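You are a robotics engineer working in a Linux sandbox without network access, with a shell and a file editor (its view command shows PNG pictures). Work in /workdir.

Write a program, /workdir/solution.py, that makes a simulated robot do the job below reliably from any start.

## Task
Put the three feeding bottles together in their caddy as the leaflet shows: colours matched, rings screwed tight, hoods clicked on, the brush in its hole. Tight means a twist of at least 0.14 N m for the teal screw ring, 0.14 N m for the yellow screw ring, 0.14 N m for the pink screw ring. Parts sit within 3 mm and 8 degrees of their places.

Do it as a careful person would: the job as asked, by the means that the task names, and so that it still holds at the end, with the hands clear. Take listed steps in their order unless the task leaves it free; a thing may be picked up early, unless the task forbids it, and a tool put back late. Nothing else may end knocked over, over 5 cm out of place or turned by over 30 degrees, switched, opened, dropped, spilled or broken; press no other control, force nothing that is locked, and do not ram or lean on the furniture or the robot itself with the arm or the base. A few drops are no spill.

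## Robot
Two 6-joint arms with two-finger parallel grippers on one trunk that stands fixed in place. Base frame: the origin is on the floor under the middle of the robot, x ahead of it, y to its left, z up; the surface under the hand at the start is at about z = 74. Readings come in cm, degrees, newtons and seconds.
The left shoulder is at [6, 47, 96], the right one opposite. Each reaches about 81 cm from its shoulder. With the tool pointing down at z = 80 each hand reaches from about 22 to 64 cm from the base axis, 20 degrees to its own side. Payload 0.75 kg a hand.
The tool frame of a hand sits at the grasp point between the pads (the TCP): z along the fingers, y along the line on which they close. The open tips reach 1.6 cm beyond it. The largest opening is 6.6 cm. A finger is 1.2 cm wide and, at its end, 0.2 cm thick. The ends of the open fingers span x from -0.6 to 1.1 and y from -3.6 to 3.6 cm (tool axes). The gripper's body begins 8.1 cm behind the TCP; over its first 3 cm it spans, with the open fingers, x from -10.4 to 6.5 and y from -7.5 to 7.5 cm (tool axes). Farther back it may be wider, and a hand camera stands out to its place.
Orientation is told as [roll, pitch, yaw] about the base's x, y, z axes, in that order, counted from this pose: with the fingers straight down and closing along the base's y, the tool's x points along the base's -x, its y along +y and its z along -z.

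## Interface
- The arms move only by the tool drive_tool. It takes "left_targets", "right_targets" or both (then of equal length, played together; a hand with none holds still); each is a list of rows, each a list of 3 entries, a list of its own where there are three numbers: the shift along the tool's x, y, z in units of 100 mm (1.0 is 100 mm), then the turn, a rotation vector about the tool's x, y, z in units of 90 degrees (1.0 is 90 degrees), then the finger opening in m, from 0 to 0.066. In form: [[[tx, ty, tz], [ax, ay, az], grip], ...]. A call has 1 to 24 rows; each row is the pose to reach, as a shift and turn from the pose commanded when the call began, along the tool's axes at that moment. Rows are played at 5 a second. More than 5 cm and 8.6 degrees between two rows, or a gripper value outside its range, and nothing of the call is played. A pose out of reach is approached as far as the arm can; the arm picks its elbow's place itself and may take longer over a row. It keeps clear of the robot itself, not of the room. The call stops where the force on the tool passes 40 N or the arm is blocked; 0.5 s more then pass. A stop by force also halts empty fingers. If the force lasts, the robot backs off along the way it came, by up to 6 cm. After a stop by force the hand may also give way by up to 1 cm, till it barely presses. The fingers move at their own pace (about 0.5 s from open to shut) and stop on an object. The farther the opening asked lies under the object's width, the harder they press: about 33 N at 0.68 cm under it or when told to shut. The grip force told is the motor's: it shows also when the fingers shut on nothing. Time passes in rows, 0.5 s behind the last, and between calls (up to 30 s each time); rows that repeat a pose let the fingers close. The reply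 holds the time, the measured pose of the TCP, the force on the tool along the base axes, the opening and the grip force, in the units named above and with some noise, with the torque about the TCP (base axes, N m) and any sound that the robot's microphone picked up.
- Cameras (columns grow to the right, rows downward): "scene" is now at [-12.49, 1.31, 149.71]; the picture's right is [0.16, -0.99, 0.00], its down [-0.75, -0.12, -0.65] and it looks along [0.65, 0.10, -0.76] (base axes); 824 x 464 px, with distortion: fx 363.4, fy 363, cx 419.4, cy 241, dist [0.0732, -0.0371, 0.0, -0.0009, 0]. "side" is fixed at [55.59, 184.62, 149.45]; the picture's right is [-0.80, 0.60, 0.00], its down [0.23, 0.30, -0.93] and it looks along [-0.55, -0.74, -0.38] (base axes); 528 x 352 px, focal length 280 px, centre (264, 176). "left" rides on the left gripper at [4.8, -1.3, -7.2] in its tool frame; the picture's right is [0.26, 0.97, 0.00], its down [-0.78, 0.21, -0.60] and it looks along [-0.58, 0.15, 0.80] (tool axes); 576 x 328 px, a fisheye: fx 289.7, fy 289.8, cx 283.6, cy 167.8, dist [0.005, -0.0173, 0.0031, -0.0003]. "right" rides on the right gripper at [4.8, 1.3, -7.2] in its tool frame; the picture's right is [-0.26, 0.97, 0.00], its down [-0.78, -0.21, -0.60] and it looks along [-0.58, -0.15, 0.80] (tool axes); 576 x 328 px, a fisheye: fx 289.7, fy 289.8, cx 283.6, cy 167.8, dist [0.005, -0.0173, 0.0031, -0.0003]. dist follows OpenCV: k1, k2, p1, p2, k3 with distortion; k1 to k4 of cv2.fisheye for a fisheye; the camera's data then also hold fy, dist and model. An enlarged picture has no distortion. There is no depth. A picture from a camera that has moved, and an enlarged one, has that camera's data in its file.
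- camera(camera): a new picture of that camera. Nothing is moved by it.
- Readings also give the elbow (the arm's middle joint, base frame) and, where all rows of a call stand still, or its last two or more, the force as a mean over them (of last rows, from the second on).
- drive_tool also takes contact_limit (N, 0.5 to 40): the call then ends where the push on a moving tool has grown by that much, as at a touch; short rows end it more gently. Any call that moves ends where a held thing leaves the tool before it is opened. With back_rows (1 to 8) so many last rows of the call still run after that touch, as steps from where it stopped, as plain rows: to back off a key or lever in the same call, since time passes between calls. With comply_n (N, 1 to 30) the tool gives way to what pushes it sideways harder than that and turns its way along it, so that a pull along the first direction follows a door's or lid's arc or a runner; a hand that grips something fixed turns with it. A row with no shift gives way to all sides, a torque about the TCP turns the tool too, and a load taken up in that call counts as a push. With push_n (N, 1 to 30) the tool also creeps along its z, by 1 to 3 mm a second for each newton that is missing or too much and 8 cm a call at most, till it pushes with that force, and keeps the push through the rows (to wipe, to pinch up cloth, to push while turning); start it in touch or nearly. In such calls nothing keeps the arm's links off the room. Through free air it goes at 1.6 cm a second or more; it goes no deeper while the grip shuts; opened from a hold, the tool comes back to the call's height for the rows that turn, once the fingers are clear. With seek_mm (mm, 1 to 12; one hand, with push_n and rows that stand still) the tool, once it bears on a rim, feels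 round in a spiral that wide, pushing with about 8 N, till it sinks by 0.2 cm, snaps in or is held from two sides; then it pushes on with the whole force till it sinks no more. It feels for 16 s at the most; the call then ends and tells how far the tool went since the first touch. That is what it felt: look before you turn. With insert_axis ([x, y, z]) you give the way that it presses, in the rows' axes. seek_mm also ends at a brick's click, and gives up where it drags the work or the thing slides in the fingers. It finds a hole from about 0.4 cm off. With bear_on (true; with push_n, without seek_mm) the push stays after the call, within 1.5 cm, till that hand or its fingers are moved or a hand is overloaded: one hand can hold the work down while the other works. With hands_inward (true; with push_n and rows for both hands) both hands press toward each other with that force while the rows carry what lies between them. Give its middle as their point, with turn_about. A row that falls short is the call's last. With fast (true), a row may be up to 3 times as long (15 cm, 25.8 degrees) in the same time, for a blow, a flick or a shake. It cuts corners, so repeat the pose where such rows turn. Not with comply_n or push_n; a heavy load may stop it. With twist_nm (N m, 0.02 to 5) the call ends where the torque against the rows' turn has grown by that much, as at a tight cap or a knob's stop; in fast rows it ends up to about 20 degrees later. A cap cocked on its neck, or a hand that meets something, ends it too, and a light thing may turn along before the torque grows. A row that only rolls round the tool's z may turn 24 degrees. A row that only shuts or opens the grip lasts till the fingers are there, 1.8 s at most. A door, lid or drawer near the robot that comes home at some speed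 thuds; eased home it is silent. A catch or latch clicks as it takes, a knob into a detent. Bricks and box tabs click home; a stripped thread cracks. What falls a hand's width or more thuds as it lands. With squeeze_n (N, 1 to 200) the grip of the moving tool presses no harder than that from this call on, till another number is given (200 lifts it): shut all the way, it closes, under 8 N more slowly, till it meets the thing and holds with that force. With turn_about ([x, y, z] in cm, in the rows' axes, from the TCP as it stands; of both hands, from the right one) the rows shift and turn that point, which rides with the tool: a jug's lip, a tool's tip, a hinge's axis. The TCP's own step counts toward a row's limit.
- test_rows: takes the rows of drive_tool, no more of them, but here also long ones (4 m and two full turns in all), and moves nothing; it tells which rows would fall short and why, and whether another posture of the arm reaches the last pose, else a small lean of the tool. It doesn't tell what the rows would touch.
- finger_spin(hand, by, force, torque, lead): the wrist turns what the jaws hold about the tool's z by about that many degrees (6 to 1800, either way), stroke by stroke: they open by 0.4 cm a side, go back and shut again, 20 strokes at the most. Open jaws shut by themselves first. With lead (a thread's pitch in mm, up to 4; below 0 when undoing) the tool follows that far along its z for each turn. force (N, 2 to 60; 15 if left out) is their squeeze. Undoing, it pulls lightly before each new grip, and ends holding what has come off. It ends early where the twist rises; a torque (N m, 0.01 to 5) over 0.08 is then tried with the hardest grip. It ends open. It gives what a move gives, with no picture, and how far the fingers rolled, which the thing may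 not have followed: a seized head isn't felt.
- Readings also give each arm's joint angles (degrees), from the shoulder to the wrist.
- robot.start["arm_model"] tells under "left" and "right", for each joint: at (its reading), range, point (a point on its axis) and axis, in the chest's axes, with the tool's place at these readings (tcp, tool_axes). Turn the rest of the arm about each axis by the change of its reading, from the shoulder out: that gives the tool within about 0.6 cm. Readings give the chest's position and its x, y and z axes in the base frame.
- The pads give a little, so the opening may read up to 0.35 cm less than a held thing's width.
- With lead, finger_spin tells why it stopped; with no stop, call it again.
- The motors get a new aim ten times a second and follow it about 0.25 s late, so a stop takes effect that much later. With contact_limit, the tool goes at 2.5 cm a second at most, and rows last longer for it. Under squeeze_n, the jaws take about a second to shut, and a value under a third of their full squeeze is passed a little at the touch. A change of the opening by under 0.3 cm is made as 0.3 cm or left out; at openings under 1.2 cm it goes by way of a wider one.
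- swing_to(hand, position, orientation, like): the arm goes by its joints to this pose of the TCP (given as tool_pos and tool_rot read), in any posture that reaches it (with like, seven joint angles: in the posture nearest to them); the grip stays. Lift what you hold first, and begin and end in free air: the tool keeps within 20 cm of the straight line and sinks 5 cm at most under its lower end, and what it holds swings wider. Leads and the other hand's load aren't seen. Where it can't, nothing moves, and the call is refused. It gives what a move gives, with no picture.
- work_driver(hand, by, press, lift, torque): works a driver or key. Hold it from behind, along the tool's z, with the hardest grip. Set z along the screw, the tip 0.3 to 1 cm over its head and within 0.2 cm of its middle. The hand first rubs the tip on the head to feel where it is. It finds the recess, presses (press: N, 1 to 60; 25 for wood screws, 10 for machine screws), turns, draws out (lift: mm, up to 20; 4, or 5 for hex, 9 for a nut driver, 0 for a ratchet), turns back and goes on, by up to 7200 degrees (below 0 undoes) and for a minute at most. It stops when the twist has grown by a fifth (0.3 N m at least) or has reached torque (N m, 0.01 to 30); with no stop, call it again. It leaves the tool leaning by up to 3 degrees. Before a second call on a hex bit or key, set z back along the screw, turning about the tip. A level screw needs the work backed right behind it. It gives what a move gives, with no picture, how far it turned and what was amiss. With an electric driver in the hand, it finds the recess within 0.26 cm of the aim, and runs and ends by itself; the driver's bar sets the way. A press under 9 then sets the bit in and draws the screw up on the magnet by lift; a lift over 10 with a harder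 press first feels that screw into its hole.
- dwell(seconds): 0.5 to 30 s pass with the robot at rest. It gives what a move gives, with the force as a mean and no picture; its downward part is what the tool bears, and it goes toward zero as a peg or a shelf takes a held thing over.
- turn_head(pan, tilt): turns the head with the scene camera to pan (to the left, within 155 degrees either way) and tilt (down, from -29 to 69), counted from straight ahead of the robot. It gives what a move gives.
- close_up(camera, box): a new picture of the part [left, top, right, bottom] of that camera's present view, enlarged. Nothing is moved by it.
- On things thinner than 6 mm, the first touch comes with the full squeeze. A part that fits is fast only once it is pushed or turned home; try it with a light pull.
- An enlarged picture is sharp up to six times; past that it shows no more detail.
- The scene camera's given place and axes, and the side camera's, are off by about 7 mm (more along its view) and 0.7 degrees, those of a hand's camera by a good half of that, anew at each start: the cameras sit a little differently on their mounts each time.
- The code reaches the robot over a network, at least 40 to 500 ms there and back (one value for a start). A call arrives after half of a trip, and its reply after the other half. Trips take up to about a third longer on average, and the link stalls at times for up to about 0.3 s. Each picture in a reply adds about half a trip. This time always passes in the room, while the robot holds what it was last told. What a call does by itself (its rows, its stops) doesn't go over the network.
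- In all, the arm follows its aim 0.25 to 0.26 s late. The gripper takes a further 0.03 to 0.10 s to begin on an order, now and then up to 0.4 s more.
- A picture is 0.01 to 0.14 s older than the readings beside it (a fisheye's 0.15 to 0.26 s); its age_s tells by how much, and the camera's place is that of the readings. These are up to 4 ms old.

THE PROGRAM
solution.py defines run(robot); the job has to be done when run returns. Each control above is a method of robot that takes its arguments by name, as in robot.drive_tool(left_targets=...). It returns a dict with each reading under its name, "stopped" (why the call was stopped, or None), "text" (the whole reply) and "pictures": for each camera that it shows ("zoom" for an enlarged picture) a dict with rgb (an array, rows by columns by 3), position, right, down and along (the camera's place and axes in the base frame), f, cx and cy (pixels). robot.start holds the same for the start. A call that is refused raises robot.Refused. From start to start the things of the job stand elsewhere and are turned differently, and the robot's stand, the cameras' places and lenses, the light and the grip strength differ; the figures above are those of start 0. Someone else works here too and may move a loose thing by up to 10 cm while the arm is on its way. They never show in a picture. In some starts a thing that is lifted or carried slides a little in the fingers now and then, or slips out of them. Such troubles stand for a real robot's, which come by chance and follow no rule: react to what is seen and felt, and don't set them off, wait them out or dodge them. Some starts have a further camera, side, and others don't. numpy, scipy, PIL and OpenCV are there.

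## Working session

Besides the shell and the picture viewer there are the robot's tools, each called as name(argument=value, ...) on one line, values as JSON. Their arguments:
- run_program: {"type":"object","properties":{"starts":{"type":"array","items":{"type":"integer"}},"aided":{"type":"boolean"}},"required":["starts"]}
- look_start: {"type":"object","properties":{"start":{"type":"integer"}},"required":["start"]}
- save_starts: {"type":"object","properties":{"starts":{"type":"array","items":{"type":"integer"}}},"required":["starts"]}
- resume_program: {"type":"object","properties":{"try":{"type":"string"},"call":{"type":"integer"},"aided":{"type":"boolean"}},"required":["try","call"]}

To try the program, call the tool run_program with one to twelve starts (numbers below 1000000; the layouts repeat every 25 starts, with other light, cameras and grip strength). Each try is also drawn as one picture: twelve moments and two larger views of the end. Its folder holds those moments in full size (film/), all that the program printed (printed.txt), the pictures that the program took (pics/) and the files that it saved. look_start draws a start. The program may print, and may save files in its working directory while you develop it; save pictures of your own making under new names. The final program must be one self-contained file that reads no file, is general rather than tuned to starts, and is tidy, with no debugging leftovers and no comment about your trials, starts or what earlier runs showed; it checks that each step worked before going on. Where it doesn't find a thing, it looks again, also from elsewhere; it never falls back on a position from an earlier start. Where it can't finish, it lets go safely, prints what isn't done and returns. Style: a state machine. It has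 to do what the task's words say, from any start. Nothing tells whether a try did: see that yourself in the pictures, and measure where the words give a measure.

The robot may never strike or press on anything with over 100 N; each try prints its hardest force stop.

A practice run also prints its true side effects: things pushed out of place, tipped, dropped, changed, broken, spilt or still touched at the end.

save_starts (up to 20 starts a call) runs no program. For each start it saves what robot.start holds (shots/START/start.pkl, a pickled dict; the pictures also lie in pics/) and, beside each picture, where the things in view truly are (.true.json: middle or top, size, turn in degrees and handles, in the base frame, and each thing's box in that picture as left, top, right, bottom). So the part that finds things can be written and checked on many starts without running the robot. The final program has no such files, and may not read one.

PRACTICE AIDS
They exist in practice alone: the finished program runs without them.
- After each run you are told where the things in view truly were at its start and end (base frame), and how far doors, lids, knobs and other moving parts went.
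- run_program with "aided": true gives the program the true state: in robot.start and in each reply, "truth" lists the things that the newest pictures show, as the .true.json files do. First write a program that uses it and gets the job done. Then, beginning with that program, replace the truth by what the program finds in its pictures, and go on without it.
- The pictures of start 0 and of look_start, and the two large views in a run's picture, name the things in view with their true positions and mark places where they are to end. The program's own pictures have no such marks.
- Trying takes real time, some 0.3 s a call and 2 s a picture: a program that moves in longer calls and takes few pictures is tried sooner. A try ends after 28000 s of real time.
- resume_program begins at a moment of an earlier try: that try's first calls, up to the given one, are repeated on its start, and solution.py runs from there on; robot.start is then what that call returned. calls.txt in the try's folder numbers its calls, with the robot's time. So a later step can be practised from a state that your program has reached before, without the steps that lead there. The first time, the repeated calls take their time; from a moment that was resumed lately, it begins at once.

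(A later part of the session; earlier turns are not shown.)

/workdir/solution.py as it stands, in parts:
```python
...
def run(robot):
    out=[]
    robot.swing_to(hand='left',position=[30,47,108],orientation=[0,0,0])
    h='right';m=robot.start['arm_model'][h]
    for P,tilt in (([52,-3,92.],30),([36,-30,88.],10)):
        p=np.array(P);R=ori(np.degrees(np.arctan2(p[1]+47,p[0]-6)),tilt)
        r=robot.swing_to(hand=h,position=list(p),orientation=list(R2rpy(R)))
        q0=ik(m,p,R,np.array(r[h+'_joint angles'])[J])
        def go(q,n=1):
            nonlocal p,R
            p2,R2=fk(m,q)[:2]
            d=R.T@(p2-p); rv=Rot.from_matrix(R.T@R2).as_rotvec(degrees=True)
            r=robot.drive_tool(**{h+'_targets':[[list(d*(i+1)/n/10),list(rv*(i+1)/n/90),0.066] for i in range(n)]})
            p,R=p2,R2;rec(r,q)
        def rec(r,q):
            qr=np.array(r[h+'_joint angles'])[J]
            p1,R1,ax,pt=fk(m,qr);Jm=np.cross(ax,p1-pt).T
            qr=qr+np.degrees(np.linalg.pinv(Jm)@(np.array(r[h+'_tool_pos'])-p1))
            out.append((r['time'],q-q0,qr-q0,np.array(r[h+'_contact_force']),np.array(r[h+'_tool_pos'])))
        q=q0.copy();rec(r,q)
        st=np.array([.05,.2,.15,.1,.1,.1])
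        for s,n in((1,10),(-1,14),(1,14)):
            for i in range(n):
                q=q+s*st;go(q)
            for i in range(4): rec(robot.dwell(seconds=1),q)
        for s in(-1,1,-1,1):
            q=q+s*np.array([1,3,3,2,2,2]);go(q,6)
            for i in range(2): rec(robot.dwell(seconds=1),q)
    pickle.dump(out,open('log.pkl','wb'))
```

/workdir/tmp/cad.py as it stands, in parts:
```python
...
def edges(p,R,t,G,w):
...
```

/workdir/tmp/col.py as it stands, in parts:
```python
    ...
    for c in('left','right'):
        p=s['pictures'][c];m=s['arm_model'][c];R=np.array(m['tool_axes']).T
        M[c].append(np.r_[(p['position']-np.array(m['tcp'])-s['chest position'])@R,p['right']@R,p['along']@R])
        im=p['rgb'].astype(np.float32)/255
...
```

```bash
cd /workdir; cat > src/a_geom.py <<'E'
import itertools
import math

import cv2
import numpy as np
from scipy.ndimage import map_coordinates
from scipy.spatial.transform import Rotation

# Lengths are in cm and angles in degrees. A pose is a 4 x 4 matrix in the base frame.
UP = np.array([0.0, 0.0, 1.0])
TOOL_DOWN = np.diag([-1.0, 1.0, -1.0])
HANDS = ("left", "right")


# ---------------------------------------------------------------- geometry

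def unit(v):
    v = np.asarray(v, float)
    return v / np.maximum(np.linalg.norm(v, axis=-1, keepdims=True), 1e-12)


def norm(v):
    return np.linalg.norm(v, axis=-1)


def angle(a, b):
    return np.degrees(np.arccos(np.clip(np.sum(unit(a) * unit(b), -1), -1, 1)))


def turn(vector):
    """Rotation matrix of a rotation vector."""
    return Rotation.from_rotvec(vector, degrees=True).as_matrix()


def turn_of(matrix):
    return Rotation.from_matrix(matrix).as_rotvec(degrees=True)


def about(axis, degrees):
    """Rotation matrices about coordinate axis 0, 1 or 2."""
    a = np.radians(degrees)
    i, j = (axis + 1) % 3, (axis + 2) % 3
    m = np.zeros(np.shape(a) + (3, 3))
    m[..., axis, axis] = 1
    m[..., i, i] = m[..., j, j] = np.cos(a)
    m[..., j, i] = np.sin(a)
    m[..., i, j] = -np.sin(a)
    return m


def aligning(a, b):
    """The least rotation that takes direction a to direction b."""
    axis = np.cross(a, b)
    if norm(axis) < 1e-9:
        axis = frame_on(a)[:, 0]
    return turn(unit(axis) * angle(a, b))


def frame_on(z):
    """Some rotation matrix whose third column is z."""
    z = unit(z)
    x = unit(np.cross([0, 1, 0] if abs(z[1]) < 0.9 else [1, 0, 0], z))
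    return np.c_[x, np.cross(z, x), z]


def pose(rotation=np.eye(3), position=(0, 0, 0)):
    rotation, position = np.asarray(rotation, float), np.asarray(position, float)
    m = np.zeros(np.broadcast_shapes(rotation.shape[:-2], position.shape[:-1]) + (4, 4))
    m[..., :3, :3], m[..., :3, 3], m[..., 3, 3] = rotation, position, 1
    return m


def inverse(m):
    back = np.swapaxes(m[..., :3, :3], -1, -2)
    return pose(back, -(back @ m[..., :3, 3:])[..., 0])


def apply(m, points):
    """Points (n x 3) moved by one pose or by a stack of poses."""
    return points @ np.swapaxes(m[..., :3, :3], -1, -2) + m[..., None, :3, 3]


def shifted(m, shift):
    out = m.copy()
    out[..., :3, 3] += shift
    return out


def backed(m, distance):
    """The tool pose drawn back along its own fingers."""
    return shifted(m, -distance * m[..., :3, 2])


def nudged(m, step):
    """The pose shifted by step[:3] and turned about its origin by step[3:]."""
    return pose(turn(step[3:]) @ m[:3, :3], m[:3, 3] + step[:3])


def between(a, b, shares):
    shares = np.asarray(shares, float)[:, None]
    spin = turn_of(b[:3, :3] @ a[:3, :3].T)
    return pose(turn(shares * spin) @ a[:3, :3], a[:3, 3] + shares * (b[:3, 3] - a[:3, 3]))


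def gap_between(a, b):
    """Distance and angle between two poses."""
    return norm(a[:3, 3] - b[:3, 3]), norm(turn_of(a[:3, :3].T @ b[:3, :3]))


def pointing(azimuth, tilt, roll=0.0):
    """Tool axes with the fingers tilted from straight down toward an azimuth."""
    return about(2, azimuth) @ about(1, -np.asarray(tilt)) @ TOOL_DOWN @ about(2, roll)


def gauss_newton(residuals, x, rounds, step=1e-3):
    """Least squares by numeric derivatives; gives the solution and its information matrix."""
    x = np.array(x, float)
    for _ in range(rounds):
        r = residuals(x)
        jac = np.array([residuals(x + step * e) - r for e in np.eye(len(x))]).T / step
        info = jac.T @ jac
        x -= np.linalg.solve(info + 1e-9 * np.eye(len(x)), jac.T @ r)
    return x, info
E
cat > src/b_arm.py <<'E'


# ---------------------------------------------------------------- the arms

JOINTS = [0, 1, 3, 4, 5, 6]
FULL_OPENING = 6.6
# Calibration of an arm: joint offsets, shift of its foot, shift and turn of its camera.
CALIBRATION_SPREAD = np.array([1, 1, 1, 2.5, 2.5, 3] + [0.2] * 3 + [0.3] * 3 + [0.4] * 3)


class Setback(Exception):
    """A step did not work; the state machine decides how to go on."""


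class Arm:
    """One arm: its kinematics, its calibration and its moves, all in true poses."""

    def __init__(self, robot, name):
        self.robot, self.name = robot, name
        model = robot.start["arm_model"][name]
        point = np.array(model["point"])
        at = np.array(model["at"])[JOINTS]
        chest = np.round(robot.start["chest position"], 1)
        self.side = np.sign(point[1, 1])
        self.mirror = np.array([-self.side, 1, 1, -self.side, 1, -self.side])
        self.limits = np.array(model["range"])[JOINTS]
        self.shoulder = point[1] + chest
        self.upper = norm(point[3] - point[1])
        self.fore = norm(point[5] - point[3])
        self.hand = norm(model["tcp"] - point[5])
        self.bend = float(angle(point[3] - point[1], UP)) - at[1]
        tool = self.forward(at)
        self.mount = inverse(tool) @ picture_pose(robot.start["pictures"][name])
        self.calibration = np.zeros(len(CALIBRATION_SPREAD))
        self.opening = FULL_OPENING
        self.lead = np.zeros(6)
        self.aim = None
        self.note(robot.start)

    # -- kinematics of the readings

    def links(self, q):
        """Elbow, wrist and tool axes for joint angles."""
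        a = np.asarray(q, float) * self.mirror
        waist = about(2, a[..., 0])
        elbow = self.shoulder + self.upper * (waist @ about(1, a[..., 1] + self.bend))[..., 2]
        forearm = waist @ about(1, a[..., 1] + a[..., 2])
        axes = forearm @ about(2, a[..., 3]) @ about(1, a[..., 4]) @ about(2, a[..., 5])
        return elbow, elbow + self.fore * forearm[..., 2], axes

    def forward(self, q):
        _, wrist, axes = self.links(q)
        return pose(axes, wrist + self.hand * axes[..., 2])

    def backward(self, tool):
        """Joint angles with the elbow up, and the reach that the wrist has to spare."""
        w = tool[..., :3, 3] - self.hand * tool[..., :3, 2] - self.shoulder
        far = norm(w)
        inner = np.arccos(np.clip((self.upper ** 2 + far ** 2 - self.fore ** 2)
                                  / (2 * self.upper * far), -1, 1))
        outer = np.arccos(np.clip((far ** 2 - self.upper ** 2 - self.fore ** 2)
                                  / (2 * self.upper * self.fore), -1, 1))
        waist = np.degrees(np.arctan2(w[..., 1], w[..., 0]))
        lean = np.degrees(np.arctan2(norm(w[..., :2]), w[..., 2]) - inner) - self.bend
        elbow = np.degrees(outer) + self.bend
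        m = np.swapaxes(about(2, waist) @ about(1, lean + elbow), -1, -2) @ tool[..., :3, :3]
        wrist = np.degrees([np.arctan2(m[..., 1, 2], m[..., 0, 2]),
                            np.arccos(np.clip(m[..., 2, 2], -1, 1)),
                            np.arctan2(m[..., 2, 1], -m[..., 2, 0])])
        return np.stack([waist, lean, elbow, *wrist], -1) * self.mirror, self.upper + self.fore - far

    # -- kinematics of the true poses

    def tool_at(self, q, calibration=None):
        c = self.calibration if calibration is None else calibration
        return shifted(self.forward(q + c[:6]), c[6:9])

    def camera_mount(self, calibration=None):
        c = self.calibration if calibration is None else calibration
        return nudged(self.mount, c[9:])

    def joints_for(self, tool):
        q, spare = self.backward(shifted(tool, -self.calibration[6:9]))
        return q - self.calibration[:6], spare

    def ease(self, tool):
        """Reach to spare at a pose; below zero where a joint is near its stop or the wrist is straight."""
        q, spare = self.joints_for(tool)
        room = np.minimum(q - self.limits[:, 0], self.limits[:, 1] - q).min(-1) - 6
        room = np.minimum(room, np.minimum(q[..., 4] - 14, 125 - abs(q[..., 3])))
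        return np.minimum(np.minimum(spare - 0.7, room / 3), (150 - q[..., 2]) / 3)

    @property
    def tool(self):
        return self.tool_at(self.q)

    # -- readings

    def note(self, reply):
        """Take in a reply; the finer position reading sharpens the rounded joint angles."""
        q = np.array(reply[self.name + "_joint angles"], float)[JOINTS]
        places = self.forward(q + np.r_[np.zeros((1, 6)), 0.01 * np.eye(6)])[:, :3, 3]
        slope = (places[1:] - places[0]).T / 0.01
        miss = reply[self.name + "_tool_pos"] - places[0]
        self.q = q + slope.T @ np.linalg.solve(slope @ slope.T + 0.02 * np.eye(3), miss)
        self.gap = reply[self.name + "_finger_gap"]
        self.reply = reply

    # -- moves

    def slack(self, q):
        """How far each joint sags behind its aim, and half the width of its friction band."""
        elbow, wrist, axes = self.links(q)
        load = (0.075 * norm((elbow - self.shoulder)[:2]) + 0.125 * norm((wrist - self.shoulder)[:2])
                + 0.7 * norm(axes[:2, 2]))
        return (np.array([0, 0.16 * load - 0.05, 0.55, 0, 0.05, 0]),
                np.array([0.15, 0.105 * load, 0.3, 0.15, 0.15, 0.18]))

    def send(self, aims, opening=None, **options):
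        """Drive through joint aims; gives the reason if the robot stopped on the way."""
        self.opening = self.opening if opening is None else opening
        for first in range(0, len(aims), 24):
            chunk = np.asarray(aims[first:first + 24])
            steps = inverse(self.forward(self.aim)) @ self.forward(chunk)
            rows = [[(s[:3, 3] / 10).tolist(), (turn_of(s[:3, :3]) / 90).tolist(), self.opening / 100]
                    for s in steps]
            reply = self.robot.drive_tool(**{self.name + "_targets": rows}, **options)
            self.note(reply)
            self.aim = chunk[-1]
            if reply["stopped"]:
                self.aim, self.lead = self.q - self.slack(self.q)[0], np.zeros(6)
                return reply["stopped"]
        return None

    def follow(self, path, opening=None, **options):
        """Drive along joint angles, leading each joint by its sag and friction."""
        aims, last = [], self.q
        for q in path:
            sag, band = self.slack(q)
            moving = abs(q - last) > 0.03
            self.lead = np.where(moving, np.sign(q - last), self.lead)
            last = np.where(moving, q, last)
            aims.append(q - sag + self.lead * band)
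        return self.send(aims, opening, **options)

    def joint_path(self, start, goal, pace=1.0):
        """Joint angles from start to goal, spaced as rows, with a gentle start and end."""
        tools = self.forward(np.linspace(start, goal, 9))
        length, spin = np.max([gap_between(a, b) for a, b in zip(tools, tools[1:])], 0) * 8
        count = int(max(length / 3.0, spin / 5.5) / pace) + 1
        shares = np.r_[0.4, np.arange(1, count + 1) - 0.1, count + 0.45, count + 0.7] / (count + 0.7)
        return start + shares[:, None] * (goal - start)

    def line(self, goal, pace=1.0, start=None):
        """Joint angles along a straight line of the tool, pace cm a row."""
        start = self.tool if start is None else start
        length, spin = gap_between(start, goal)
        count = int(max(length / pace, spin / min(4 * pace, 5))) + 1
        return self.joints_for(between(start, goal, np.arange(1, count + 1) / count))[0]

    def settle(self, goal, within=0.07, tries=6, height=0.15):
        """Correct until the tool stands at the goal; gives the distance that remains sideways."""
        for attempt in range(tries + 1):
            tool = self.tool
            miss = goal[:3, 3] - tool[:3, 3]
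            skew = gap_between(tool, goal)[1]
            if attempt == tries or (norm(miss[:2]) < within and abs(miss[2]) < height and skew < 1.0):
                return norm(miss[:2])
            want = self.joints_for(goal if skew > 0.7 else pose(tool[:3, :3], goal[:3, 3]))[0]
            sag, band = self.slack(want)
            way, lead = np.sign(want - self.q), self.aim + sag - self.q
            moving = abs(want - self.q) > np.array([0.025, 0.05, 0.05, 0.1, 0.1, 0.1])
            self.lead = np.where(moving, way, self.lead)
            aim = want - sag + way * np.clip(way * lead, 0.9 * band, 2.0 * band + 0.3)
            self.send([np.where(moving, aim, self.aim)])

    def swing(self, goal):
        """Go to a pose by the robot's own joint move, which also tells the aim afresh."""
        q = self.joints_for(goal)[0]
        aim = q - self.slack(q)[0]
        tool = self.forward(aim)
        angles = Rotation.from_matrix(tool[:3, :3] @ TOOL_DOWN).as_euler("xyz", degrees=True)
        self.note(self.robot.swing_to(hand=self.name, position=tool[:3, 3].tolist(),
                                      orientation=angles.tolist(), like=np.insert(aim, 2, 0).tolist()))
        self.aim, self.lead = aim, np.zeros(6)

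    def grip(self, opening, **options):
        """Set the fingers and wait for them."""
        self.send([self.aim] * 4, opening, **options)
        return self.gap
E
cat > src/c_view.py <<'E'


# ---------------------------------------------------------------- pictures

def picture_pose(picture):
    u, _, v = np.linalg.svd(np.c_[picture["right"], picture["down"], picture["along"]])
    return pose(u @ v, picture["position"])


def lens_pixels(lens, points):
    """Pixels of points in a camera's own axes."""
    x, y, z = np.moveaxis(points, -1, 0)
    if "dist" in lens:
        r = np.maximum(np.hypot(x, y), 1e-9)
        theta = np.arctan2(r, z)
        scale = theta * np.polyval([*lens["dist"][3::-1], 1], np.minimum(theta, 1.4) ** 2) / r
    else:
        scale = 1 / np.maximum(z, 0.3)
    return np.stack([lens["cx"] + lens["f"] * scale * x, lens["cy"] + lens["f"] * scale * y], -1)


class View:
    """An enlarged, undistorted picture from a hand camera."""

    def __init__(self, arm, picture):
        self.arm, self.rgb = arm, picture["rgb"]
        self.lens = {key: picture[key] for key in ("f", "cx", "cy")}
        self.q = arm.backward(picture_pose(picture) @ inverse(arm.mount))[0]
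        self.gap = arm.gap
        self.update()

    def update(self):
        """Take the camera's pose from the arm's present calibration."""
        self.tool = self.arm.tool_at(self.q)
        self.camera = self.tool @ self.arm.camera_mount()

    def pixels(self, points, camera=None):
        camera = self.camera if camera is None else camera
        return lens_pixels(self.lens, (points - camera[:3, 3]) @ camera[:3, :3])

    def rays(self, pixels):
        flat = (np.asarray(pixels, float) - [self.lens["cx"], self.lens["cy"]]) / self.lens["f"]
        return unit(np.concatenate([flat, np.ones_like(flat[..., :1])], -1) @ self.camera[:3, :3].T)

    def on_level(self, pixels, height):
        rays, eye = self.rays(pixels), self.camera[:3, 3]
        return eye + rays * (height - eye[2]) / np.minimum(rays[..., 2:], -1e-3)

    def inside(self, pixels, border=0):
        size = np.array(self.rgb.shape[1::-1])
        return np.all((pixels >= border) & (pixels <= size - 1 - border), -1)

    @staticmethod
    def sample(image, pixels):
        return map_coordinates(image, [pixels[..., 1], pixels[..., 0]], order=1, mode="nearest")


def photograph(arm, points, margin=6):
    """A picture of the part of the hand camera's view that holds the points."""
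    whole = arm.robot.start["pictures"][arm.name]
    camera = arm.tool @ arm.camera_mount()
    pixels = lens_pixels(whole, (points - camera[:3, 3]) @ camera[:3, :3])
    size = np.array(whole["rgb"].shape[1::-1])
    low = np.clip(pixels.min(0) - margin, 0, size - 50)
    high = np.clip(pixels.max(0) + margin, low + 50, size)
    reply = arm.robot.close_up(camera=arm.name, box=[int(v) for v in (*low, *high)])
    return View(arm, reply["pictures"]["zoom"])


def looking_at(arm, target, distance, azimuth, tilt, roll=0.0):
    """The tool pose that shows a target just beyond the finger tips, at that distance."""
    axes = pointing(azimuth, tilt, roll)
    sight = unit([-0.27, 0.07 * arm.side, 1])
    return pose(axes, target - axes @ (arm.mount[:3, 3] + distance * sight))


def ball(centre, radius):
    return np.asarray(centre) + radius * unit([p for p in itertools.product((-1, 0, 1), repeat=3) if any(p)])


# ---------------------------------------------------------------- the caddy

# In the caddy's axes: origin on its top at the middle hole, x away from the dots, y along the row.
HOLE_PITCH, HOLE_RADIUS = 8.6, 2.79
DOT_X, DOT_RADIUS = -4.03, 0.8
BRUSH_HOLE_Y, BRUSH_HOLE_RADIUS = -15.28, 0.66
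CADDY_LOW, CADDY_HIGH = np.array([-5.375, -17.72, -3.0]), np.array([4.17, 13.05, 0.0])
DOTS = np.array([[DOT_X, i * HOLE_PITCH, 0] for i in (1, 0, -1)])
CADDY_CORNERS = np.array([[x, y, 0] for x, y in ((CADDY_LOW[0], CADDY_LOW[1]), (CADDY_LOW[0], CADDY_HIGH[1]),
                                                 (CADDY_HIGH[0], CADDY_HIGH[1]), (CADDY_HIGH[0], CADDY_LOW[1]))])
COLOURS = ("teal", "yellow", "pink")


def caddy_outline():
    """Points on the edges of the caddy's white top, and their directions into the white."""
    points, inward = [], []
    circles = [([0, dot[1], 0], HOLE_RADIUS, 32) for dot in DOTS] + [(dot, DOT_RADIUS, 20) for dot in DOTS]
    for centre, radius, count in circles + [([0, BRUSH_HOLE_Y, 0], BRUSH_HOLE_RADIUS, 16)]:
        out = about(2, np.arange(count) * 360 / count)[:, :, 0]
        points.append(centre + radius * out)
        inward.append(out)
    for a, b in zip(CADDY_CORNERS, np.roll(CADDY_CORNERS, -1, 0)):
        shares = np.linspace(0.03, 0.97, int(2 * norm(b - a)))[:, None]
        points.append(a + shares * (b - a))
        inward.append(np.tile(unit(np.cross(b - a, UP)), (len(shares), 1)))
    return np.vstack(points), np.vstack(inward)


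CADDY_EDGES, CADDY_INWARD = caddy_outline()


def coloured_dots(view):
    """Round coloured patches on white, as (colour, pixel, area)."""
    hue, saturation, _ = cv2.split(cv2.cvtColor(
        cv2.GaussianBlur(view.rgb, (0, 0), 1).astype(np.float32) / 255, cv2.COLOR_RGB2HSV))
    found = []
    for colour, middle in zip(COLOURS, (172, 47, 338)):
        mask = (abs((hue - middle + 180) % 360 - 180) < 22) & (saturation > 0.27)
        count, labels, stats, centres = cv2.connectedComponentsWithStats(mask.astype(np.uint8))
        for i in range(1, count):
            if 30 < stats[i, 4] < 5000:
                patch = (labels == i).astype(np.uint8)
                rim = cv2.dilate(patch, np.ones((9, 9))) > cv2.dilate(patch, np.ones((5, 5)))
                if np.median(saturation[rim]) < 0.24:
                    found.append((colour, centres[i], stats[i, 4]))
    return found


def caddy_by_dots(view, top):
    """A rough pose of the caddy and its colours from left to right, or None."""
    dots = []
    for colour, pixel, area in coloured_dots(view):
        place = view.on_level(pixel, top)
        across, down = view.on_level(pixel + np.eye(2), top) - place
        if 0.55 < area * norm(np.cross(across, down)) / (math.pi * DOT_RADIUS ** 2) < 1.7:
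            dots.append((colour, place))
    best, least = None, 2.5
    for row in itertools.permutations(dots, 3):
        a, b, c = (place for _, place in row)
        if len({colour for colour, _ in row}) == 3 and a[1] > c[1]:
            error = abs(norm(a - c) / 2 - HOLE_PITCH) + 1.5 * norm(a + c - 2 * b)
            if error < least:
                along = unit(a - c)
                axes = np.c_[np.cross(along, UP), along, UP]
                best = pose(axes, b - axes @ DOTS[1]), [colour for colour, _ in row], np.array([a, b, c])
                least = error
    return best


def camera_by_caddy(view, camera, reach=(14, 8, 4, 2)):
    """Refine a camera pose, given in the caddy's axes, on the caddy's edges.

    Gives the pose and the information on it, or None where the edges do not fit."""
    white = view.rgb.min(2).astype(np.float32)
    for width in reach:
        at = view.pixels(CADDY_EDGES, camera)
        along = unit(view.pixels(CADDY_EDGES + 0.01 * np.cross(CADDY_INWARD, UP), camera) - at)
        normal = along[:, ::-1] * [1, -1]
        normal *= np.sign(np.sum((view.pixels(CADDY_EDGES + 0.01 * CADDY_INWARD, camera) - at) * normal, 1))[:, None]
        offsets = np.arange(-width - 2, width + 2.1, 0.5)
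        lines = at[:, None] + offsets[:, None] * normal[:, None]
        shade = sum(view.sample(white, lines + k * along[:, None]) for k in (-1, 0, 1)) / 3
        seen = view.inside(lines).all(1)
        if seen.sum() < 100:
            return None
        level = np.median(shade[seen, -1])
        rise = (shade[:, 3:-2] - shade[:, :-5]) * (shade[:, 5:] > 0.88 * level)
        seen &= rise.max(1) > 0.04 * level
        edge = at + (offsets[0] + 0.75 + 0.5 * peak_of(shade[:, 3:-2] - shade[:, :-5], rise.argmax(1)))[:, None] * normal
        if seen.sum() < 100:
            return None

        def misses(step):
            return np.sum((view.pixels(CADDY_EDGES[seen], nudged(camera, step)) - edge[seen]) * normal[seen], 1)

        step = np.zeros(6)
        for _ in range(3):
            weight = 1 / np.hypot(misses(step) / (0.2 * width), 1)
            step, info = gauss_newton(lambda s: weight * misses(s), step, 1)
        miss = abs(misses(step))
        camera = nudged(camera, step)
    return (camera, info) if np.median(miss) < 0.35 and (miss < 0.6).sum() > 130 else None


def peak_of(rows, index):
    """The place of each row's peak near its index, between the samples."""
    index = np.clip(index, 1, rows.shape[1] - 2)
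    a, b, c = (rows[np.arange(len(rows)), index + k] for k in (-1, 0, 1))
    return index + np.clip(0.5 * (a - c) / np.minimum(a - 2 * b + c, -1e-6), -1, 1)


def sight_caddy(view, top):
    """Find the caddy in a picture: the camera's pose in the caddy's axes, its information, the colours."""
    rough = caddy_by_dots(view, top)
    if rough is None:
        return None
    caddy, colours, places = rough
    camera, pixels = inverse(caddy) @ view.camera, view.pixels(places)
    step, _ = gauss_newton(lambda s: np.r_[(view.pixels(DOTS, nudged(camera, s)) - pixels).ravel(),
                                           s[:3] / 3, s[3:] / 3], np.zeros(6), 4)
    fit = camera_by_caddy(view, nudged(camera, step))
    return fit and (*fit, colours)


def calibrate(arms, sightings, caddy):
    """Fit the arms' calibrations and the caddy's pose to sightings (view, camera in caddy, information)."""
    size = len(CALIBRATION_SPREAD)
    model_noise = np.diag([0.035] * 3 + [0.05] * 3) ** 2
    weights = [np.linalg.cholesky(np.linalg.inv(0.3 * np.linalg.inv(info) + model_noise)).T
               for _, _, info in sightings]
    spread = np.r_[20, 20, 0.4, 10, np.tile(CALIBRATION_SPREAD, len(arms))]

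    def placed(x):
        return nudged(caddy, np.r_[x[:3], 0, 0, x[3]])

    def misses(x):
        out = []
        for i, arm in enumerate(arms):
            own = [k for k, s in enumerate(sightings) if s[0].arm is arm]
            if own:
                c = x[4 + i * size:4 + (i + 1) * size]
                told = (inverse(placed(x)) @ arm.tool_at(np.array([sightings[k][0].q for k in own]), c)
                        @ arm.camera_mount(c))
                seen = np.array([sightings[k][1] for k in own])
                steps = np.c_[told[:, :3, 3] - seen[:, :3, 3],
                              turn_of(told[:, :3, :3] @ np.swapaxes(seen[:, :3, :3], 1, 2))]
                out += [weights[k] @ step for k, step in zip(own, steps)]
        return np.array(out)

    x = np.r_[np.zeros(4), np.concatenate([arm.calibration for arm in arms])]
    trust = np.ones((len(sightings), 1))
    for _ in range(5):
        x, _ = gauss_newton(lambda v: np.r_[(trust * misses(v)).ravel(), v / spread], x, 1)
        trust = 1 / np.hypot(norm(misses(x)) / 4, 1)[:, None]
    for i, arm in enumerate(arms):
        arm.calibration = x[4 + i * size:4 + (i + 1) * size]
    return placed(x), norm(misses(x))
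E
cat > src/x_gather.py <<'E'

import pickle, time
def run(robot):
    arms=[Arm(robot,h) for h in HANDS]; out={'views':[]}
    def go(arm,T):
        q,sp=arm.joints_for(T)
        if arm.ease(T)<0: print('unreach',arm.name,T[:3,3].round(1),arm.ease(T)); return False
        arm.follow(arm.joint_path(arm.q,q)); return True
    def park(a): return pose(pointing(0,0),[28,47*a.side,110])
    def keep(tag,v): out['views'].append(dict(tag=tag,hand=v.arm.name,rgb=v.rgb,lens=v.lens,q=v.q,gap=v.gap,qs=[a.q.copy() for a in arms],gaps=[a.gap for a in arms]))
    for a in arms: a.swing(park(a))
    caddy=pose(np.eye(3),[53,0,78]); S=[]
    for a in arms:
        s=a.side;n=0
        for d,az,tilt,roll in ((42,-40,20,30),(36,-15,35,0),(32,-70,20,10),(34,-45,5,-25),(30,-45,45,60),(34,-10,10,-30),(30,-75,40,-20),(34,-50,25,110)):
            T=looking_at(a,apply(caddy,np.array([[0,-2.,0]]))[0],d,az*s,tilt,roll*s)
            if T[2,3]<93 or not go(a,T): print('skip',T[:3,3]);continue
            v=photograph(a,apply(caddy,CADDY_CORNERS),40 if n<2 else 12); keep('cal',v)
            f=sight_caddy(v,78)
            if f is None: print('no caddy',a.name,d,az); continue
            S.append((v,f[0],f[1]));n+=1
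            c=v.camera@inverse(f[0])
            if len(S)==1: caddy=pose(about(2,np.degrees(np.arctan2(c[1,0],c[0,0]))),[c[0,3],c[1,3],78])
            caddy[2,3]=78
            caddy,m=calibrate(arms,S,caddy)
        go(a,park(a))
    print(caddy[:3,3].round(2),np.degrees(np.arctan2(caddy[1,0],caddy[0,0])),m.round(1),[a.calibration.round(2) for a in arms])
    out['cal']=[a.calibration for a in arms];out['caddy']=caddy
    L,R=arms
    # parts
    seen=set()
    for t in robot.start['truth']['things'] if isinstance(robot.start['truth'],dict) else robot.start['truth']:
        c=np.array(t['centre']);a=L if c[1]>0 else R
        key=(t['name'].split()[-1],t['tilt']>40)
        if (key,a.name) in seen: continue
        seen.add((key,a.name))
        az=np.degrees(np.arctan2(c[1]-47*a.side,c[0]-6))
        for d,daz,tilt in ((36,0,50),(26,30,10)):
            T=looking_at(a,c,d,az+daz,tilt)
            if a.ease(T)<0 or T[2,3]<90 or (T[0,3]>58): continue
            go(a,shifted(T,[0,0,6]));go(a,T)
            t0=a.reply['time'];e=a.settle(T);print(t['name'][-6:],round(e,2),round(a.reply['time']-t0,1),end='; ')
            keep(t,photograph(a,ball(c,max(t['size'])*.65),2))
            go(a,shifted(T,[0,0,6]))
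        go(a,park(a))
    # whole table
    for a in arms:
        for tx,ty in ((38,35),(62,32),(40,5),(68,5)):
            c=np.array([tx,ty*a.side,75.]);az=np.degrees(np.arctan2(c[1]-47*a.side,c[0]-6))
            if go(a,looking_at(a,c,46,az,20)): keep('survey',photograph(a,ball(c,22)))
        go(a,park(a))
    # gripper
    c=np.array([42,8,106.])
    go(R,looking_at(R,c+[0,0,3],42,90,62))
    for roll,op in ((0,6.6),(0,0),(90,0),(90,4),(90,6.6),(-90,6.6),(45,6.6),(160,6.6)):
        go(L,pose(pointing(-45,0,roll-45),c-[0,0,7]));L.grip(op)
        keep('grip',photograph(R,ball(c+[0,0,3],15)));keep('gripz',photograph(R,ball(c-[0,0,4],6)))
        keep('own',photograph(L,apply(L.tool,ball([0,0,0],4.5))))
    pickle.dump(out,open('log.pkl','wb'))
E
cat src/a_geom.py src/b_arm.py src/c_view.py src/x_gather.py > solution.py
cat > tmp/t1.py <<'E'
import sys,pickle;sys.path.insert(0,'/workdir')
from solution import *
class Rb: pass
for i in (0,5,9):
    r=Rb();r.start=pickle.load(open(f'shots/{i}/start.pkl','rb'))
    for h in HANDS:
        a=Arm(r,h);m=r.start['arm_model'][h];T=a.forward(np.array(m['at'])[JOINTS])
        print(a.upper,a.fore,a.hand,a.bend,T[:3,3]-m['tcp'],abs(T[:3,:3]-np.array(m['tool_axes']).T).max(),a.backward(T)[0]-np.array(m['at'])[JOINTS],a.slack(a.q)[0])
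E
python3 tmp/t1.py
```

```text
30.58650029016069 29.995322968756312 19.971965351462032 11.228283785957501 [-1.16176583e-02  2.72480956e-03  9.60028569e+01] 0.0008108064169762251 [ 0.00000000e+00 -3.19744231e-14  1.42108547e-14 -4.16333634e-17
  1.42108547e-14  0.00000000e+00] [0.         0.88873135 0.55       0.         0.05       0.        ]
30.584080826469187 30.006342662843803 19.972385936587546 11.218152830772068 [-3.20691074e-03  6.73485684e-03  9.59994977e+01] 0.0008787265622140113 [ 7.10542736e-15 -3.55271368e-15  0.00000000e+00  4.51028104e-16
  0.00000000e+00  0.00000000e+00] [0.         0.88173069 0.55       0.         0.05       0.        ]
30.586510098407764 30.0051278950782 19.973209556803834 11.218125652323078 [-3.79639973e-03 -4.95368690e-03  9.60076836e+01] 0.0008235182963957548 [-7.10542736e-15  3.55271368e-14 -4.26325641e-14  5.37764278e-16
  0.00000000e+00 -7.10542736e-15] [0.         1.17621895 0.55       0.         0.05       0.        ]
30.590573711521003 29.998859978339183 19.972213197339947 11.23981660076475 [-9.06723750e-04 -2.02929479e-03  9.60046649e+01] 0.0007855562482235682 [-7.10542736e-15  0.00000000e+00 -2.84217094e-14 -2.56183885e-16
  4.26325641e-14 -7.10542736e-15] [0.         0.93324054 0.55       0.         0.05       0.        ]
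30.58549002386589 30.000948318344868 19.972375922758914 11.225098911988997 [-1.13329245e-02  2.21787798e-03  9.60075852e+01] 0.0008247940004385956 [ 0.00000000e+00 -7.10542736e-15  2.84217094e-14  3.40005801e-16
  0.00000000e+00  7.10542736e-15] [0.        0.9928967 0.55      0.        0.05      0.       ]
30.582266103086607 30.001116645885034 19.97181514034215 11.236907863157956 [-5.75974357e-03  4.10844273e-03  9.60008599e+01] 0.0008206053145398259 [ 0.00000000e+00  0.00000000e+00  1.42108547e-14 -9.78384040e-16
  0.00000000e+00  0.00000000e+00] [0.         0.91363517 0.55       0.         0.05       0.        ]
```

```bash
cd /workdir; python3 - <<'E'
s=open('src/b_arm.py').read()
s=s.replace("""        self.bend = float(angle(point[3] - point[1], UP)) - at[1]
""","""        out, _, up = (point[3] - point[1]) @ about(2, at[0] * self.mirror[0])
        self.bend = math.degrees(math.atan2(out, up)) - at[1]
""")
open('src/b_arm.py','w').write(s)
E
cat src/a_geom.py src/b_arm.py src/c_view.py src/x_gather.py > solution.py; python3 tmp/t1.py | head -1
```

```text
30.58650029016069 29.995322968756312 19.971965351462032 11.228283632669438 [-1.16177162e-02  2.72485995e-03  9.60028570e+01] 0.0008108064169762251 [ 0.00000000e+00 -3.55271368e-15 -4.26325641e-14 -4.16333634e-17
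```

run_program(starts=[0,9], aided=true)

```text
start 0: the program ran to its end; ended at 244 s after 132 calls; force stops 0; side effects: none; picture: runs/006_start0/film.png
truly, at the start (base frame, cm): teal feeding bottle middle [40.5, 35.3, 80.4], turned 12.0 degrees; vent tube middle [32.1, 26.1, 76.3], turned -54.0 degrees; bottle teat middle [27.5, 2.9, 77.0], turned 100.0 degrees; yellow feeding bottle middle [57.8, 29.1, 80.4], turned -167.0 degrees; vent tube middle [56.0, 38.3, 77.7], turned -57.0 degrees; bottle teat middle [33.8, 34.8, 77.0], turned -97.0 degrees; pink feeding bottle middle [46.3, 20.1, 80.4], turned 60.0 degrees; vent tube middle [59.6, 8.9, 75.7], turned 51.0 degrees; bottle teat middle [39.0, -1.7, 77.0], turned 107.0 degrees; teat brush middle [33.5, -13.0, 80.9], turned -90.0 degrees; teal screw ring middle [49.7, -21.0, 76.3], turned 115.0 degrees; teal teat hood middle [42.5, -31.8, 77.1], turned -55.0 degrees; yellow screw ring middle [28.1, -20.2, 76.3], turned 105.0 degrees; yellow teat hood middle [49.4, -41.9, 76.1], turned 116.0 degrees; pink screw ring middle [39.6, -23.1, 76.3], turned -112.0 degrees; pink teat hood middle [56.7, -32.9, 77.1], turned 59.0 degrees
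truly, at the end (base frame, cm): teal feeding bottle middle [40.5, 35.3, 80.4], turned 12.0 degrees; vent tube middle [32.1, 26.1, 76.3], turned -54.0 degrees; bottle teat middle [27.5, 2.9, 77.0], turned 100.0 degrees; yellow feeding bottle middle [57.8, 29.1, 80.4], turned -167.0 degrees; vent tube middle [56.0, 38.3, 77.7], turned -57.0 degrees; bottle teat middle [33.8, 34.8, 77.0], turned -97.0 degrees; pink feeding bottle middle [46.3, 20.1, 80.4], turned 60.0 degrees; vent tube middle [59.6, 8.9, 75.7], turned 51.0 degrees; bottle teat middle [39.0, -1.7, 77.0], turned 107.0 degrees; teat brush middle [33.5, -13.0, 80.9], turned -90.0 degrees; teal screw ring middle [49.7, -21.0, 76.3], turned 115.0 degrees; teal teat hood middle [42.5, -31.8, 77.1], turned -55.0 degrees; yellow screw ring middle [28.1, -20.2, 76.3], turned 105.0 degrees; yellow teat hood middle [49.4, -41.9, 76.1], turned 116.0 degrees; pink screw ring middle [39.6, -23.1, 76.3], turned -112.0 degrees; pink teat hood middle [56.7, -32.9, 77.1], turned 59.0 degrees
no caddy left 32 -70
unreach left [ 41.6   0.9 103. ] -2.7378353259556976
skip [ 41.60591561   0.88037538 103.03996711]
skip [36.98451586 12.33814438 91.72145263]
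unreach left [ 39.5  -2.7 102.5] -3.3666666246907484
skip [ 39.54052661  -2.67724379 102.51224195]
skip [41.53701025 13.76713628 92.85919199]
unreach right [ 42.9  -2.  103.1] -2.6894087282283765
skip [ 42.90849791  -2.03887716 103.07987897]
skip [ 38.21981558 -13.44693283  91.78964194]
unreach right [ 40.8   1.5 102.6] -3.109757590295584
skip [ 40.79649377   1.48928231 102.55182538]
skip [ 42.84041303 -14.92901579  92.8964323 ]
[48.42  2.07 77.99] 0.6222946875503166 [1.4 0.8 1.2 3.  0.9 1.8 0.6] [array([-1.39, -0.71,  0.35,  2.8 ,  1.72, -4.37,  0.02,  0.1 , -0.  ,
       -0.14, -0.22,  0.01,  0.  , -0.09,  0.12]), array([-0.54, -0.36,  0.21,  2.15,  0.09, -3.32, -0.02, -0.1 ,  0.  ,
       -0.08, -0.03, -0.24, -0.04,  0.08, -0.06])]
bottle 0.06 0.8; t tube 0.04 0.8; e teat 0.06 0.8; t tube 0.03 0.8; e teat 0.01 0.8;  brush 0.03 0.8; w ring 0.07 0.8; t hood 0.04 0.8;

start 9: the program ran to its end; ended at 263 s after 136 calls; force stops 0; side effects: none; picture: runs/006_start9/film.png
truly, at the start (base frame, cm): teal feeding bottle middle [49.2, 38.5, 79.4], turned 180.0 degrees; vent tube middle [40.2, 4.0, 76.3], turned 165.0 degrees; bottle teat middle [43.2, 11.9, 77.0], turned 3.0 degrees; yellow feeding bottle middle [62.0, 24.5, 80.4], turned -161.0 degrees; vent tube middle [43.7, 30.4, 76.3], turned 131.0 degrees; bottle teat middle [30.2, 25.1, 76.6], turned -90.0 degrees; pink feeding bottle middle [34.6, 43.5, 76.6], turned -3.0 degrees; vent tube middle [68.1, 32.8, 77.7], turned -98.0 degrees; bottle teat middle [43.8, -2.5, 77.0], turned -42.0 degrees; teat brush middle [38.5, -13.0, 80.9], turned -90.0 degrees; teal screw ring middle [62.7, -6.9, 76.3], turned 135.0 degrees; teal teat hood middle [51.7, -34.5, 77.1], turned -126.0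 degrees; yellow screw ring middle [34.4, -40.1, 75.3], turned -102.0 degrees; yellow teat hood middle [43.0, -41.2, 76.1], turned 147.0 degrees; pink screw ring middle [35.9, -6.9, 76.3], turned -166.0 degrees; pink teat hood middle [63.1, -34.6, 77.1], turned -88.0 degrees
truly, at the end (base frame, cm): teal feeding bottle middle [49.2, 38.5, 79.4], turned 180.0 degrees; vent tube middle [40.2, 4.0, 76.3], turned 165.0 degrees; bottle teat middle [43.2, 11.9, 77.0], turned 3.0 degrees; yellow feeding bottle middle [62.0, 24.5, 80.4], turned -161.0 degrees; vent tube middle [43.7, 30.4, 76.3], turned 131.0 degrees; bottle teat middle [30.2, 25.1, 76.6], turned -90.0 degrees; pink feeding bottle middle [34.6, 43.5, 76.6], turned -3.0 degrees; vent tube middle [68.1, 32.8, 77.7], turned -98.0 degrees; bottle teat middle [43.8, -2.5, 77.0], turned -42.0 degrees; teat brush middle [38.5, -13.0, 80.9], turned -90.0 degrees; teal screw ring middle [62.7, -6.9, 76.3], turned 135.0 degrees; teal teat hood middle [51.7, -34.5, 77.1], turned -126.0 degrees; yellow screw ring middle [34.4, -40.1, 75.3], turned -102.0 degrees; yellow teat hood middle [43.0, -41.2, 76.1], turned 147.0 degrees; pink screw ring middle [35.9, -6.9, 76.3], turned -166.0 degrees; pink teat hood middle [63.1, -34.6, 77.1], turned -88.0 degrees
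no caddy left 32 -70
unreach left [ 48.1   2.2 103.3] -5.746309389537044
skip [ 48.10079367   2.23527496 103.30067159]
skip [43.42115059 13.68924132 91.98227492]
unreach left [ 46.   -1.3 102.8] -5.825294395217793
skip [ 46.0430636   -1.29647148 102.77624148]
unreach right [ 48.2  -2.2 103. ] -5.441551891052481
skip [ 48.17050126  -2.21211793 102.96372254]
skip [ 43.56628517 -13.75324029  91.59411244]
unreach right [ 46.1   1.4 102.4] -5.556875313175877
skip [ 46.13016174   1.37525449 102.43470464]
skip [ 48.09351734 -15.15182348  92.75953914]
[53.72  1.74 77.88] -0.1275249512527267 [3.4 1.1 1.3 1.5 2.4 0.7 6.2 2.2] [array([ 0.3 ,  0.12, -0.49, -1.76,  1.36, -1.37,  0.  , -0.15, -0.09,
       -0.52,  0.02,  0.35, -0.04,  0.15,  0.04]), array([ 0.42,  0.31, -0.48, -2.22,  1.3 ,  2.03, -0.  ,  0.15,  0.12,
        0.52,  0.22, -0.6 , -0.18,  0.11,  0.02])]
bottle 0.06 2.0; t tube 0.07 1.8; e teat 0.06 3.9; bottle 0.04 1.9; e teat 0.06 1.9;  brush 0.06 0.0; t hood 0.04 1.0;
```

```bash
cd /workdir; cat > tmp/ld.py <<'E'
import sys,pickle;sys.path.insert(0,'/workdir')
import glob
src=''.join(open(f).read() for f in sorted(glob.glob('/workdir/src/[a-w]_*.py')))
exec(compile(src,'lib','exec'))
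np.set_printoptions(linewidth=200,suppress=True,precision=2)
class Rb: pass
def load(run,st):
    d=pickle.load(open(f'/workdir/runs/{run}_start{st}/log.pkl','rb'))
    r=Rb();r.start=pickle.load(open(f'/workdir/shots/{st%25}/start.pkl','rb'))
    arms={h:Arm(r,h) for h in HANDS}
    for h,c in zip(HANDS,d['cal']): arms[h].calibration=c
    V=[]
    for e in d['views']:
        v=View.__new__(View);v.arm=arms[e['hand']];v.rgb=e['rgb'];v.lens=e['lens'];v.q=e['q'];v.gap=e['gap'];v.tag=e['tag'];v.e=e;v.update();V.append(v)
    return d,arms,V
def grid(ims,n,name='/workdir/tmp/a.png',size=None):
    if size: ims=[cv2.resize(i,(size,size),interpolation=cv2.INTER_AREA) for i in ims]
    ims=list(ims)
    while len(ims)%n: ims.append(np.zeros_like(ims[0]))
    cv2.imwrite(name,np.vstack([np.hstack(ims[i:i+n]) for i in range(0,len(ims),n)])[:,:,::-1])
def poly(im,uv,col,closed=False): cv2.polylines(im,[np.round(uv*16).astype(np.int32)],closed,col,1,cv2.LINE_AA,4)
E
cat > tmp/g.py <<'E'
from ld import *
d,arms,V=load('006',9)
G=[v for v in V if v.tag=='grip']
ims=[]
for v in G:
    im=(255*(v.rgb/255.)**0.55).astype(np.uint8).copy();T=arms['left'].tool_at(v.e['qs'][0])
    for a,col in zip(np.eye(3),((255,0,0),(0,255,0),(0,0,255))): poly(im,v.pixels(apply(T,np.array([0*a,3*a]))),col)
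    ims.append(im)
grid([ims[i] for i in (0,1,2,4,6,7)],3)
E
cd tmp; python3 g.py
```

```text
(no output)
```

View /workdir/tmp/a.png

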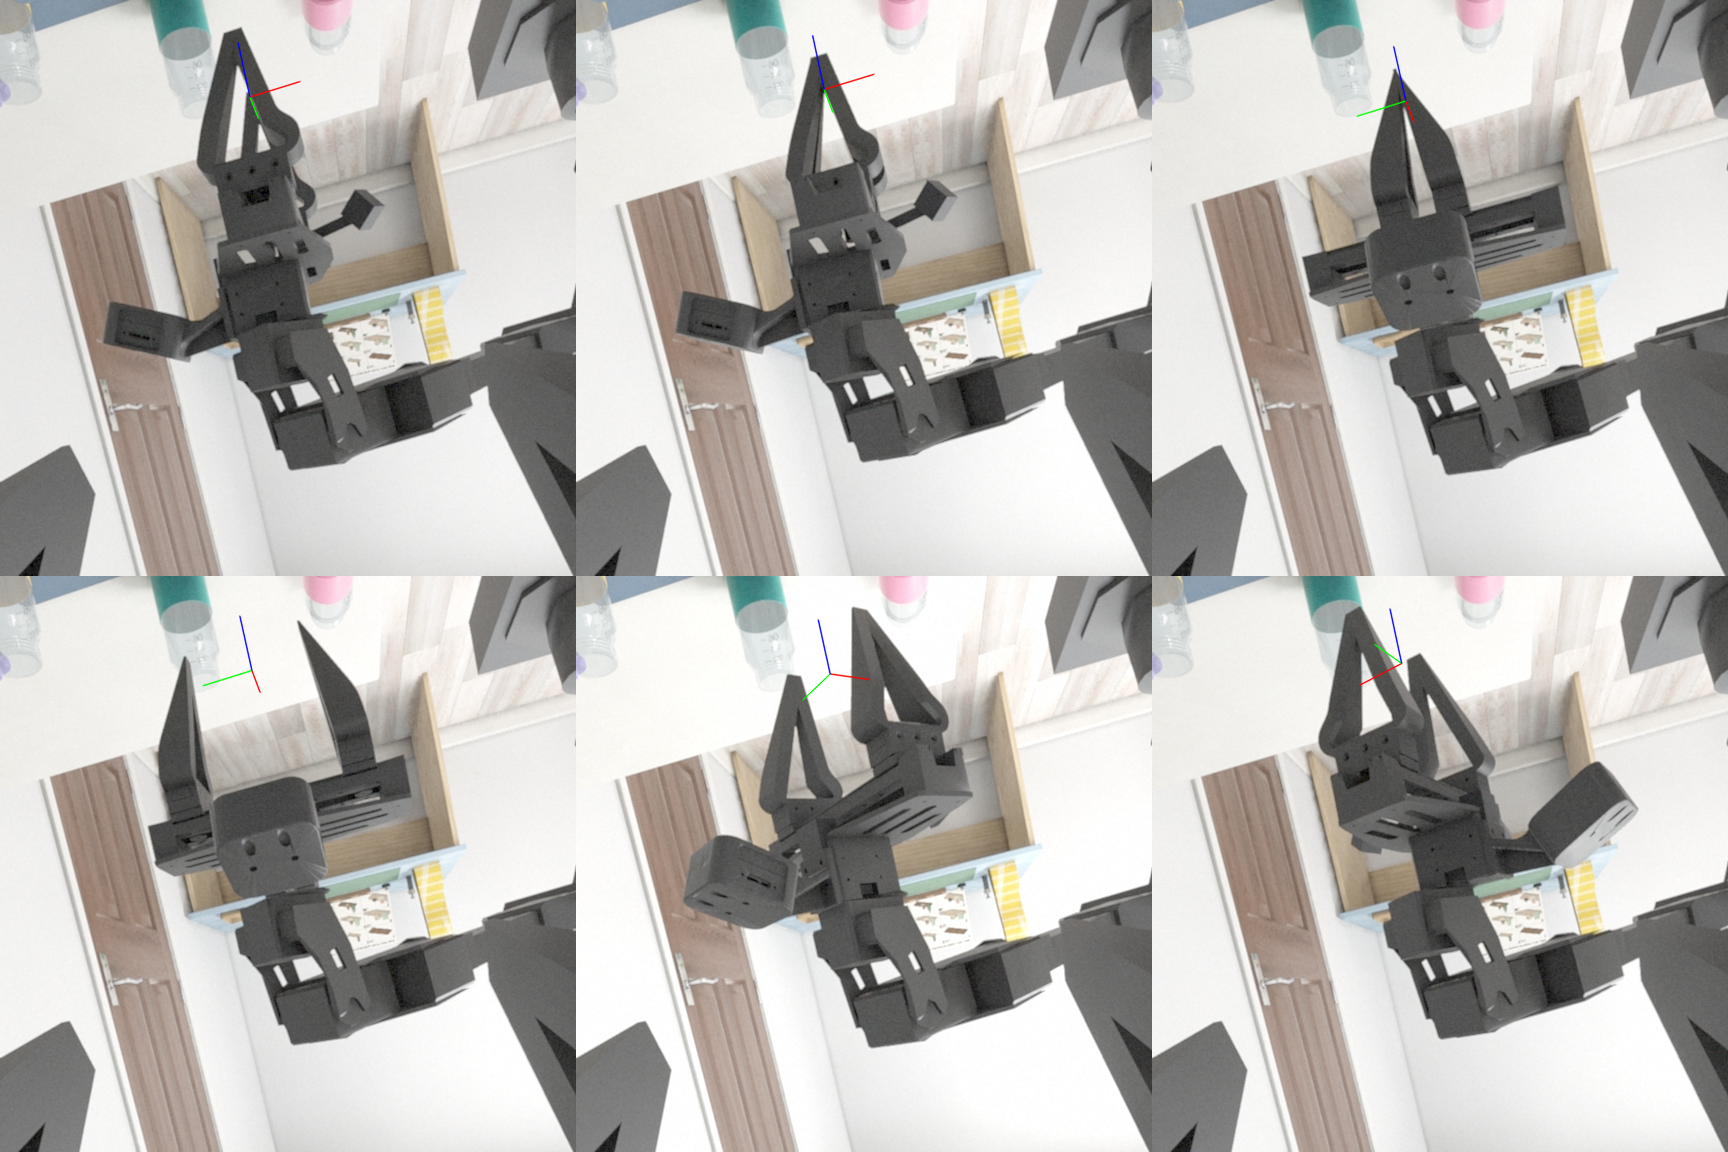

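```bash
cd /workdir/tmp; cat >> ld.py <<'E'
def rectify(v,T,e1,e2,r1,r2,s=30,off=np.zeros(3),gamma=.55,step=2):
    a=np.arange(r1[0],r1[1],1/s);b=np.arange(r2[1],r2[0],-1/s)
    P=off+a[None,:,None]*np.array(e1)+b[:,None,None]*np.array(e2)
    uv=v.pixels(apply(T,P.reshape(-1,3))).reshape(len(b),len(a),2).astype(np.float32)
    im=cv2.remap(v.rgb,uv[...,0],uv[...,1],cv2.INTER_CUBIC)
    im=(255*(im/255.)**gamma).astype(np.uint8);o=im.copy()
    for x in np.arange(np.ceil(r1[0]/step)*step,r1[1],step):
        u=int(round((x-r1[0])*s));cv2.line(o,(u,0),(u,len(b)),(255,0,0),1);cv2.putText(im,f'{x:g}',(u+2,12),0,.4,(0,0,255))
    for y in np.arange(np.ceil(r2[0]/step)*step,r2[1],step):
        u=int(round((r2[1]-y)*s));cv2.line(o,(0,u),(len(a),u),(255,0,0),1);cv2.putText(im,f'{y:g}',(2,u-2),0,.4,(0,0,255))
    return cv2.addWeighted(im,.7,o,.3,0)
E
cat > g.py <<'E'
from ld import *
d,arms,V=load('006',0)
G=[v for v in V if v.tag=='grip'];Z=[v for v in V if v.tag=='gripz']
T=lambda v:arms['left'].tool_at(v.e['qs'][0])
a=[rectify(G[1],T(G[1]),[1,0,0],[0,0,1],(-12,8),(-22,3),24),rectify(G[4],T(G[4]),[0,1,0],[0,0,1],(-10,10),(-22,3),24),rectify(G[5],T(G[5]),[0,1,0],[0,0,1],(-10,10),(-22,3),24)]
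b=[rectify(Z[1],T(Z[1]),[1,0,0],[0,0,1],(-5,5),(-7,3),48,np.array([0,-.3,0]),step=1),rectify(Z[2],T(Z[2]),[0,1,0],[0,0,1],(-5,5),(-7,3),48,step=1),rectify(Z[3],T(Z[3]),[0,1,0],[0,0,1],(-5,5),(-7,3),48,step=1)]
for v in G: print((inverse(T(v))@v.camera)[:3,3],v.e['gaps'])
cv2.imwrite('a.png',np.vstack([np.hstack(a),np.hstack(b)])[:,:,::-1])
E
python3 g.py
```

```text
[  2.83 -41.04 -19.36] [6.59, 6.59]
[  2.49 -41.07 -19.38] [0.0, 6.59]
[-41.09  -2.47 -19.44] [0.0, 6.59]
[-41.09  -2.67 -19.32] [4.0, 6.59]
[-41.03  -2.65 -19.49] [6.59, 6.59]
[ 40.91   2.42 -20.02] [6.59, 6.59]
[-27.45 -30.63 -19.02] [6.59, 6.59]
[-16.44  37.63 -19.49] [6.59, 6.59]
```

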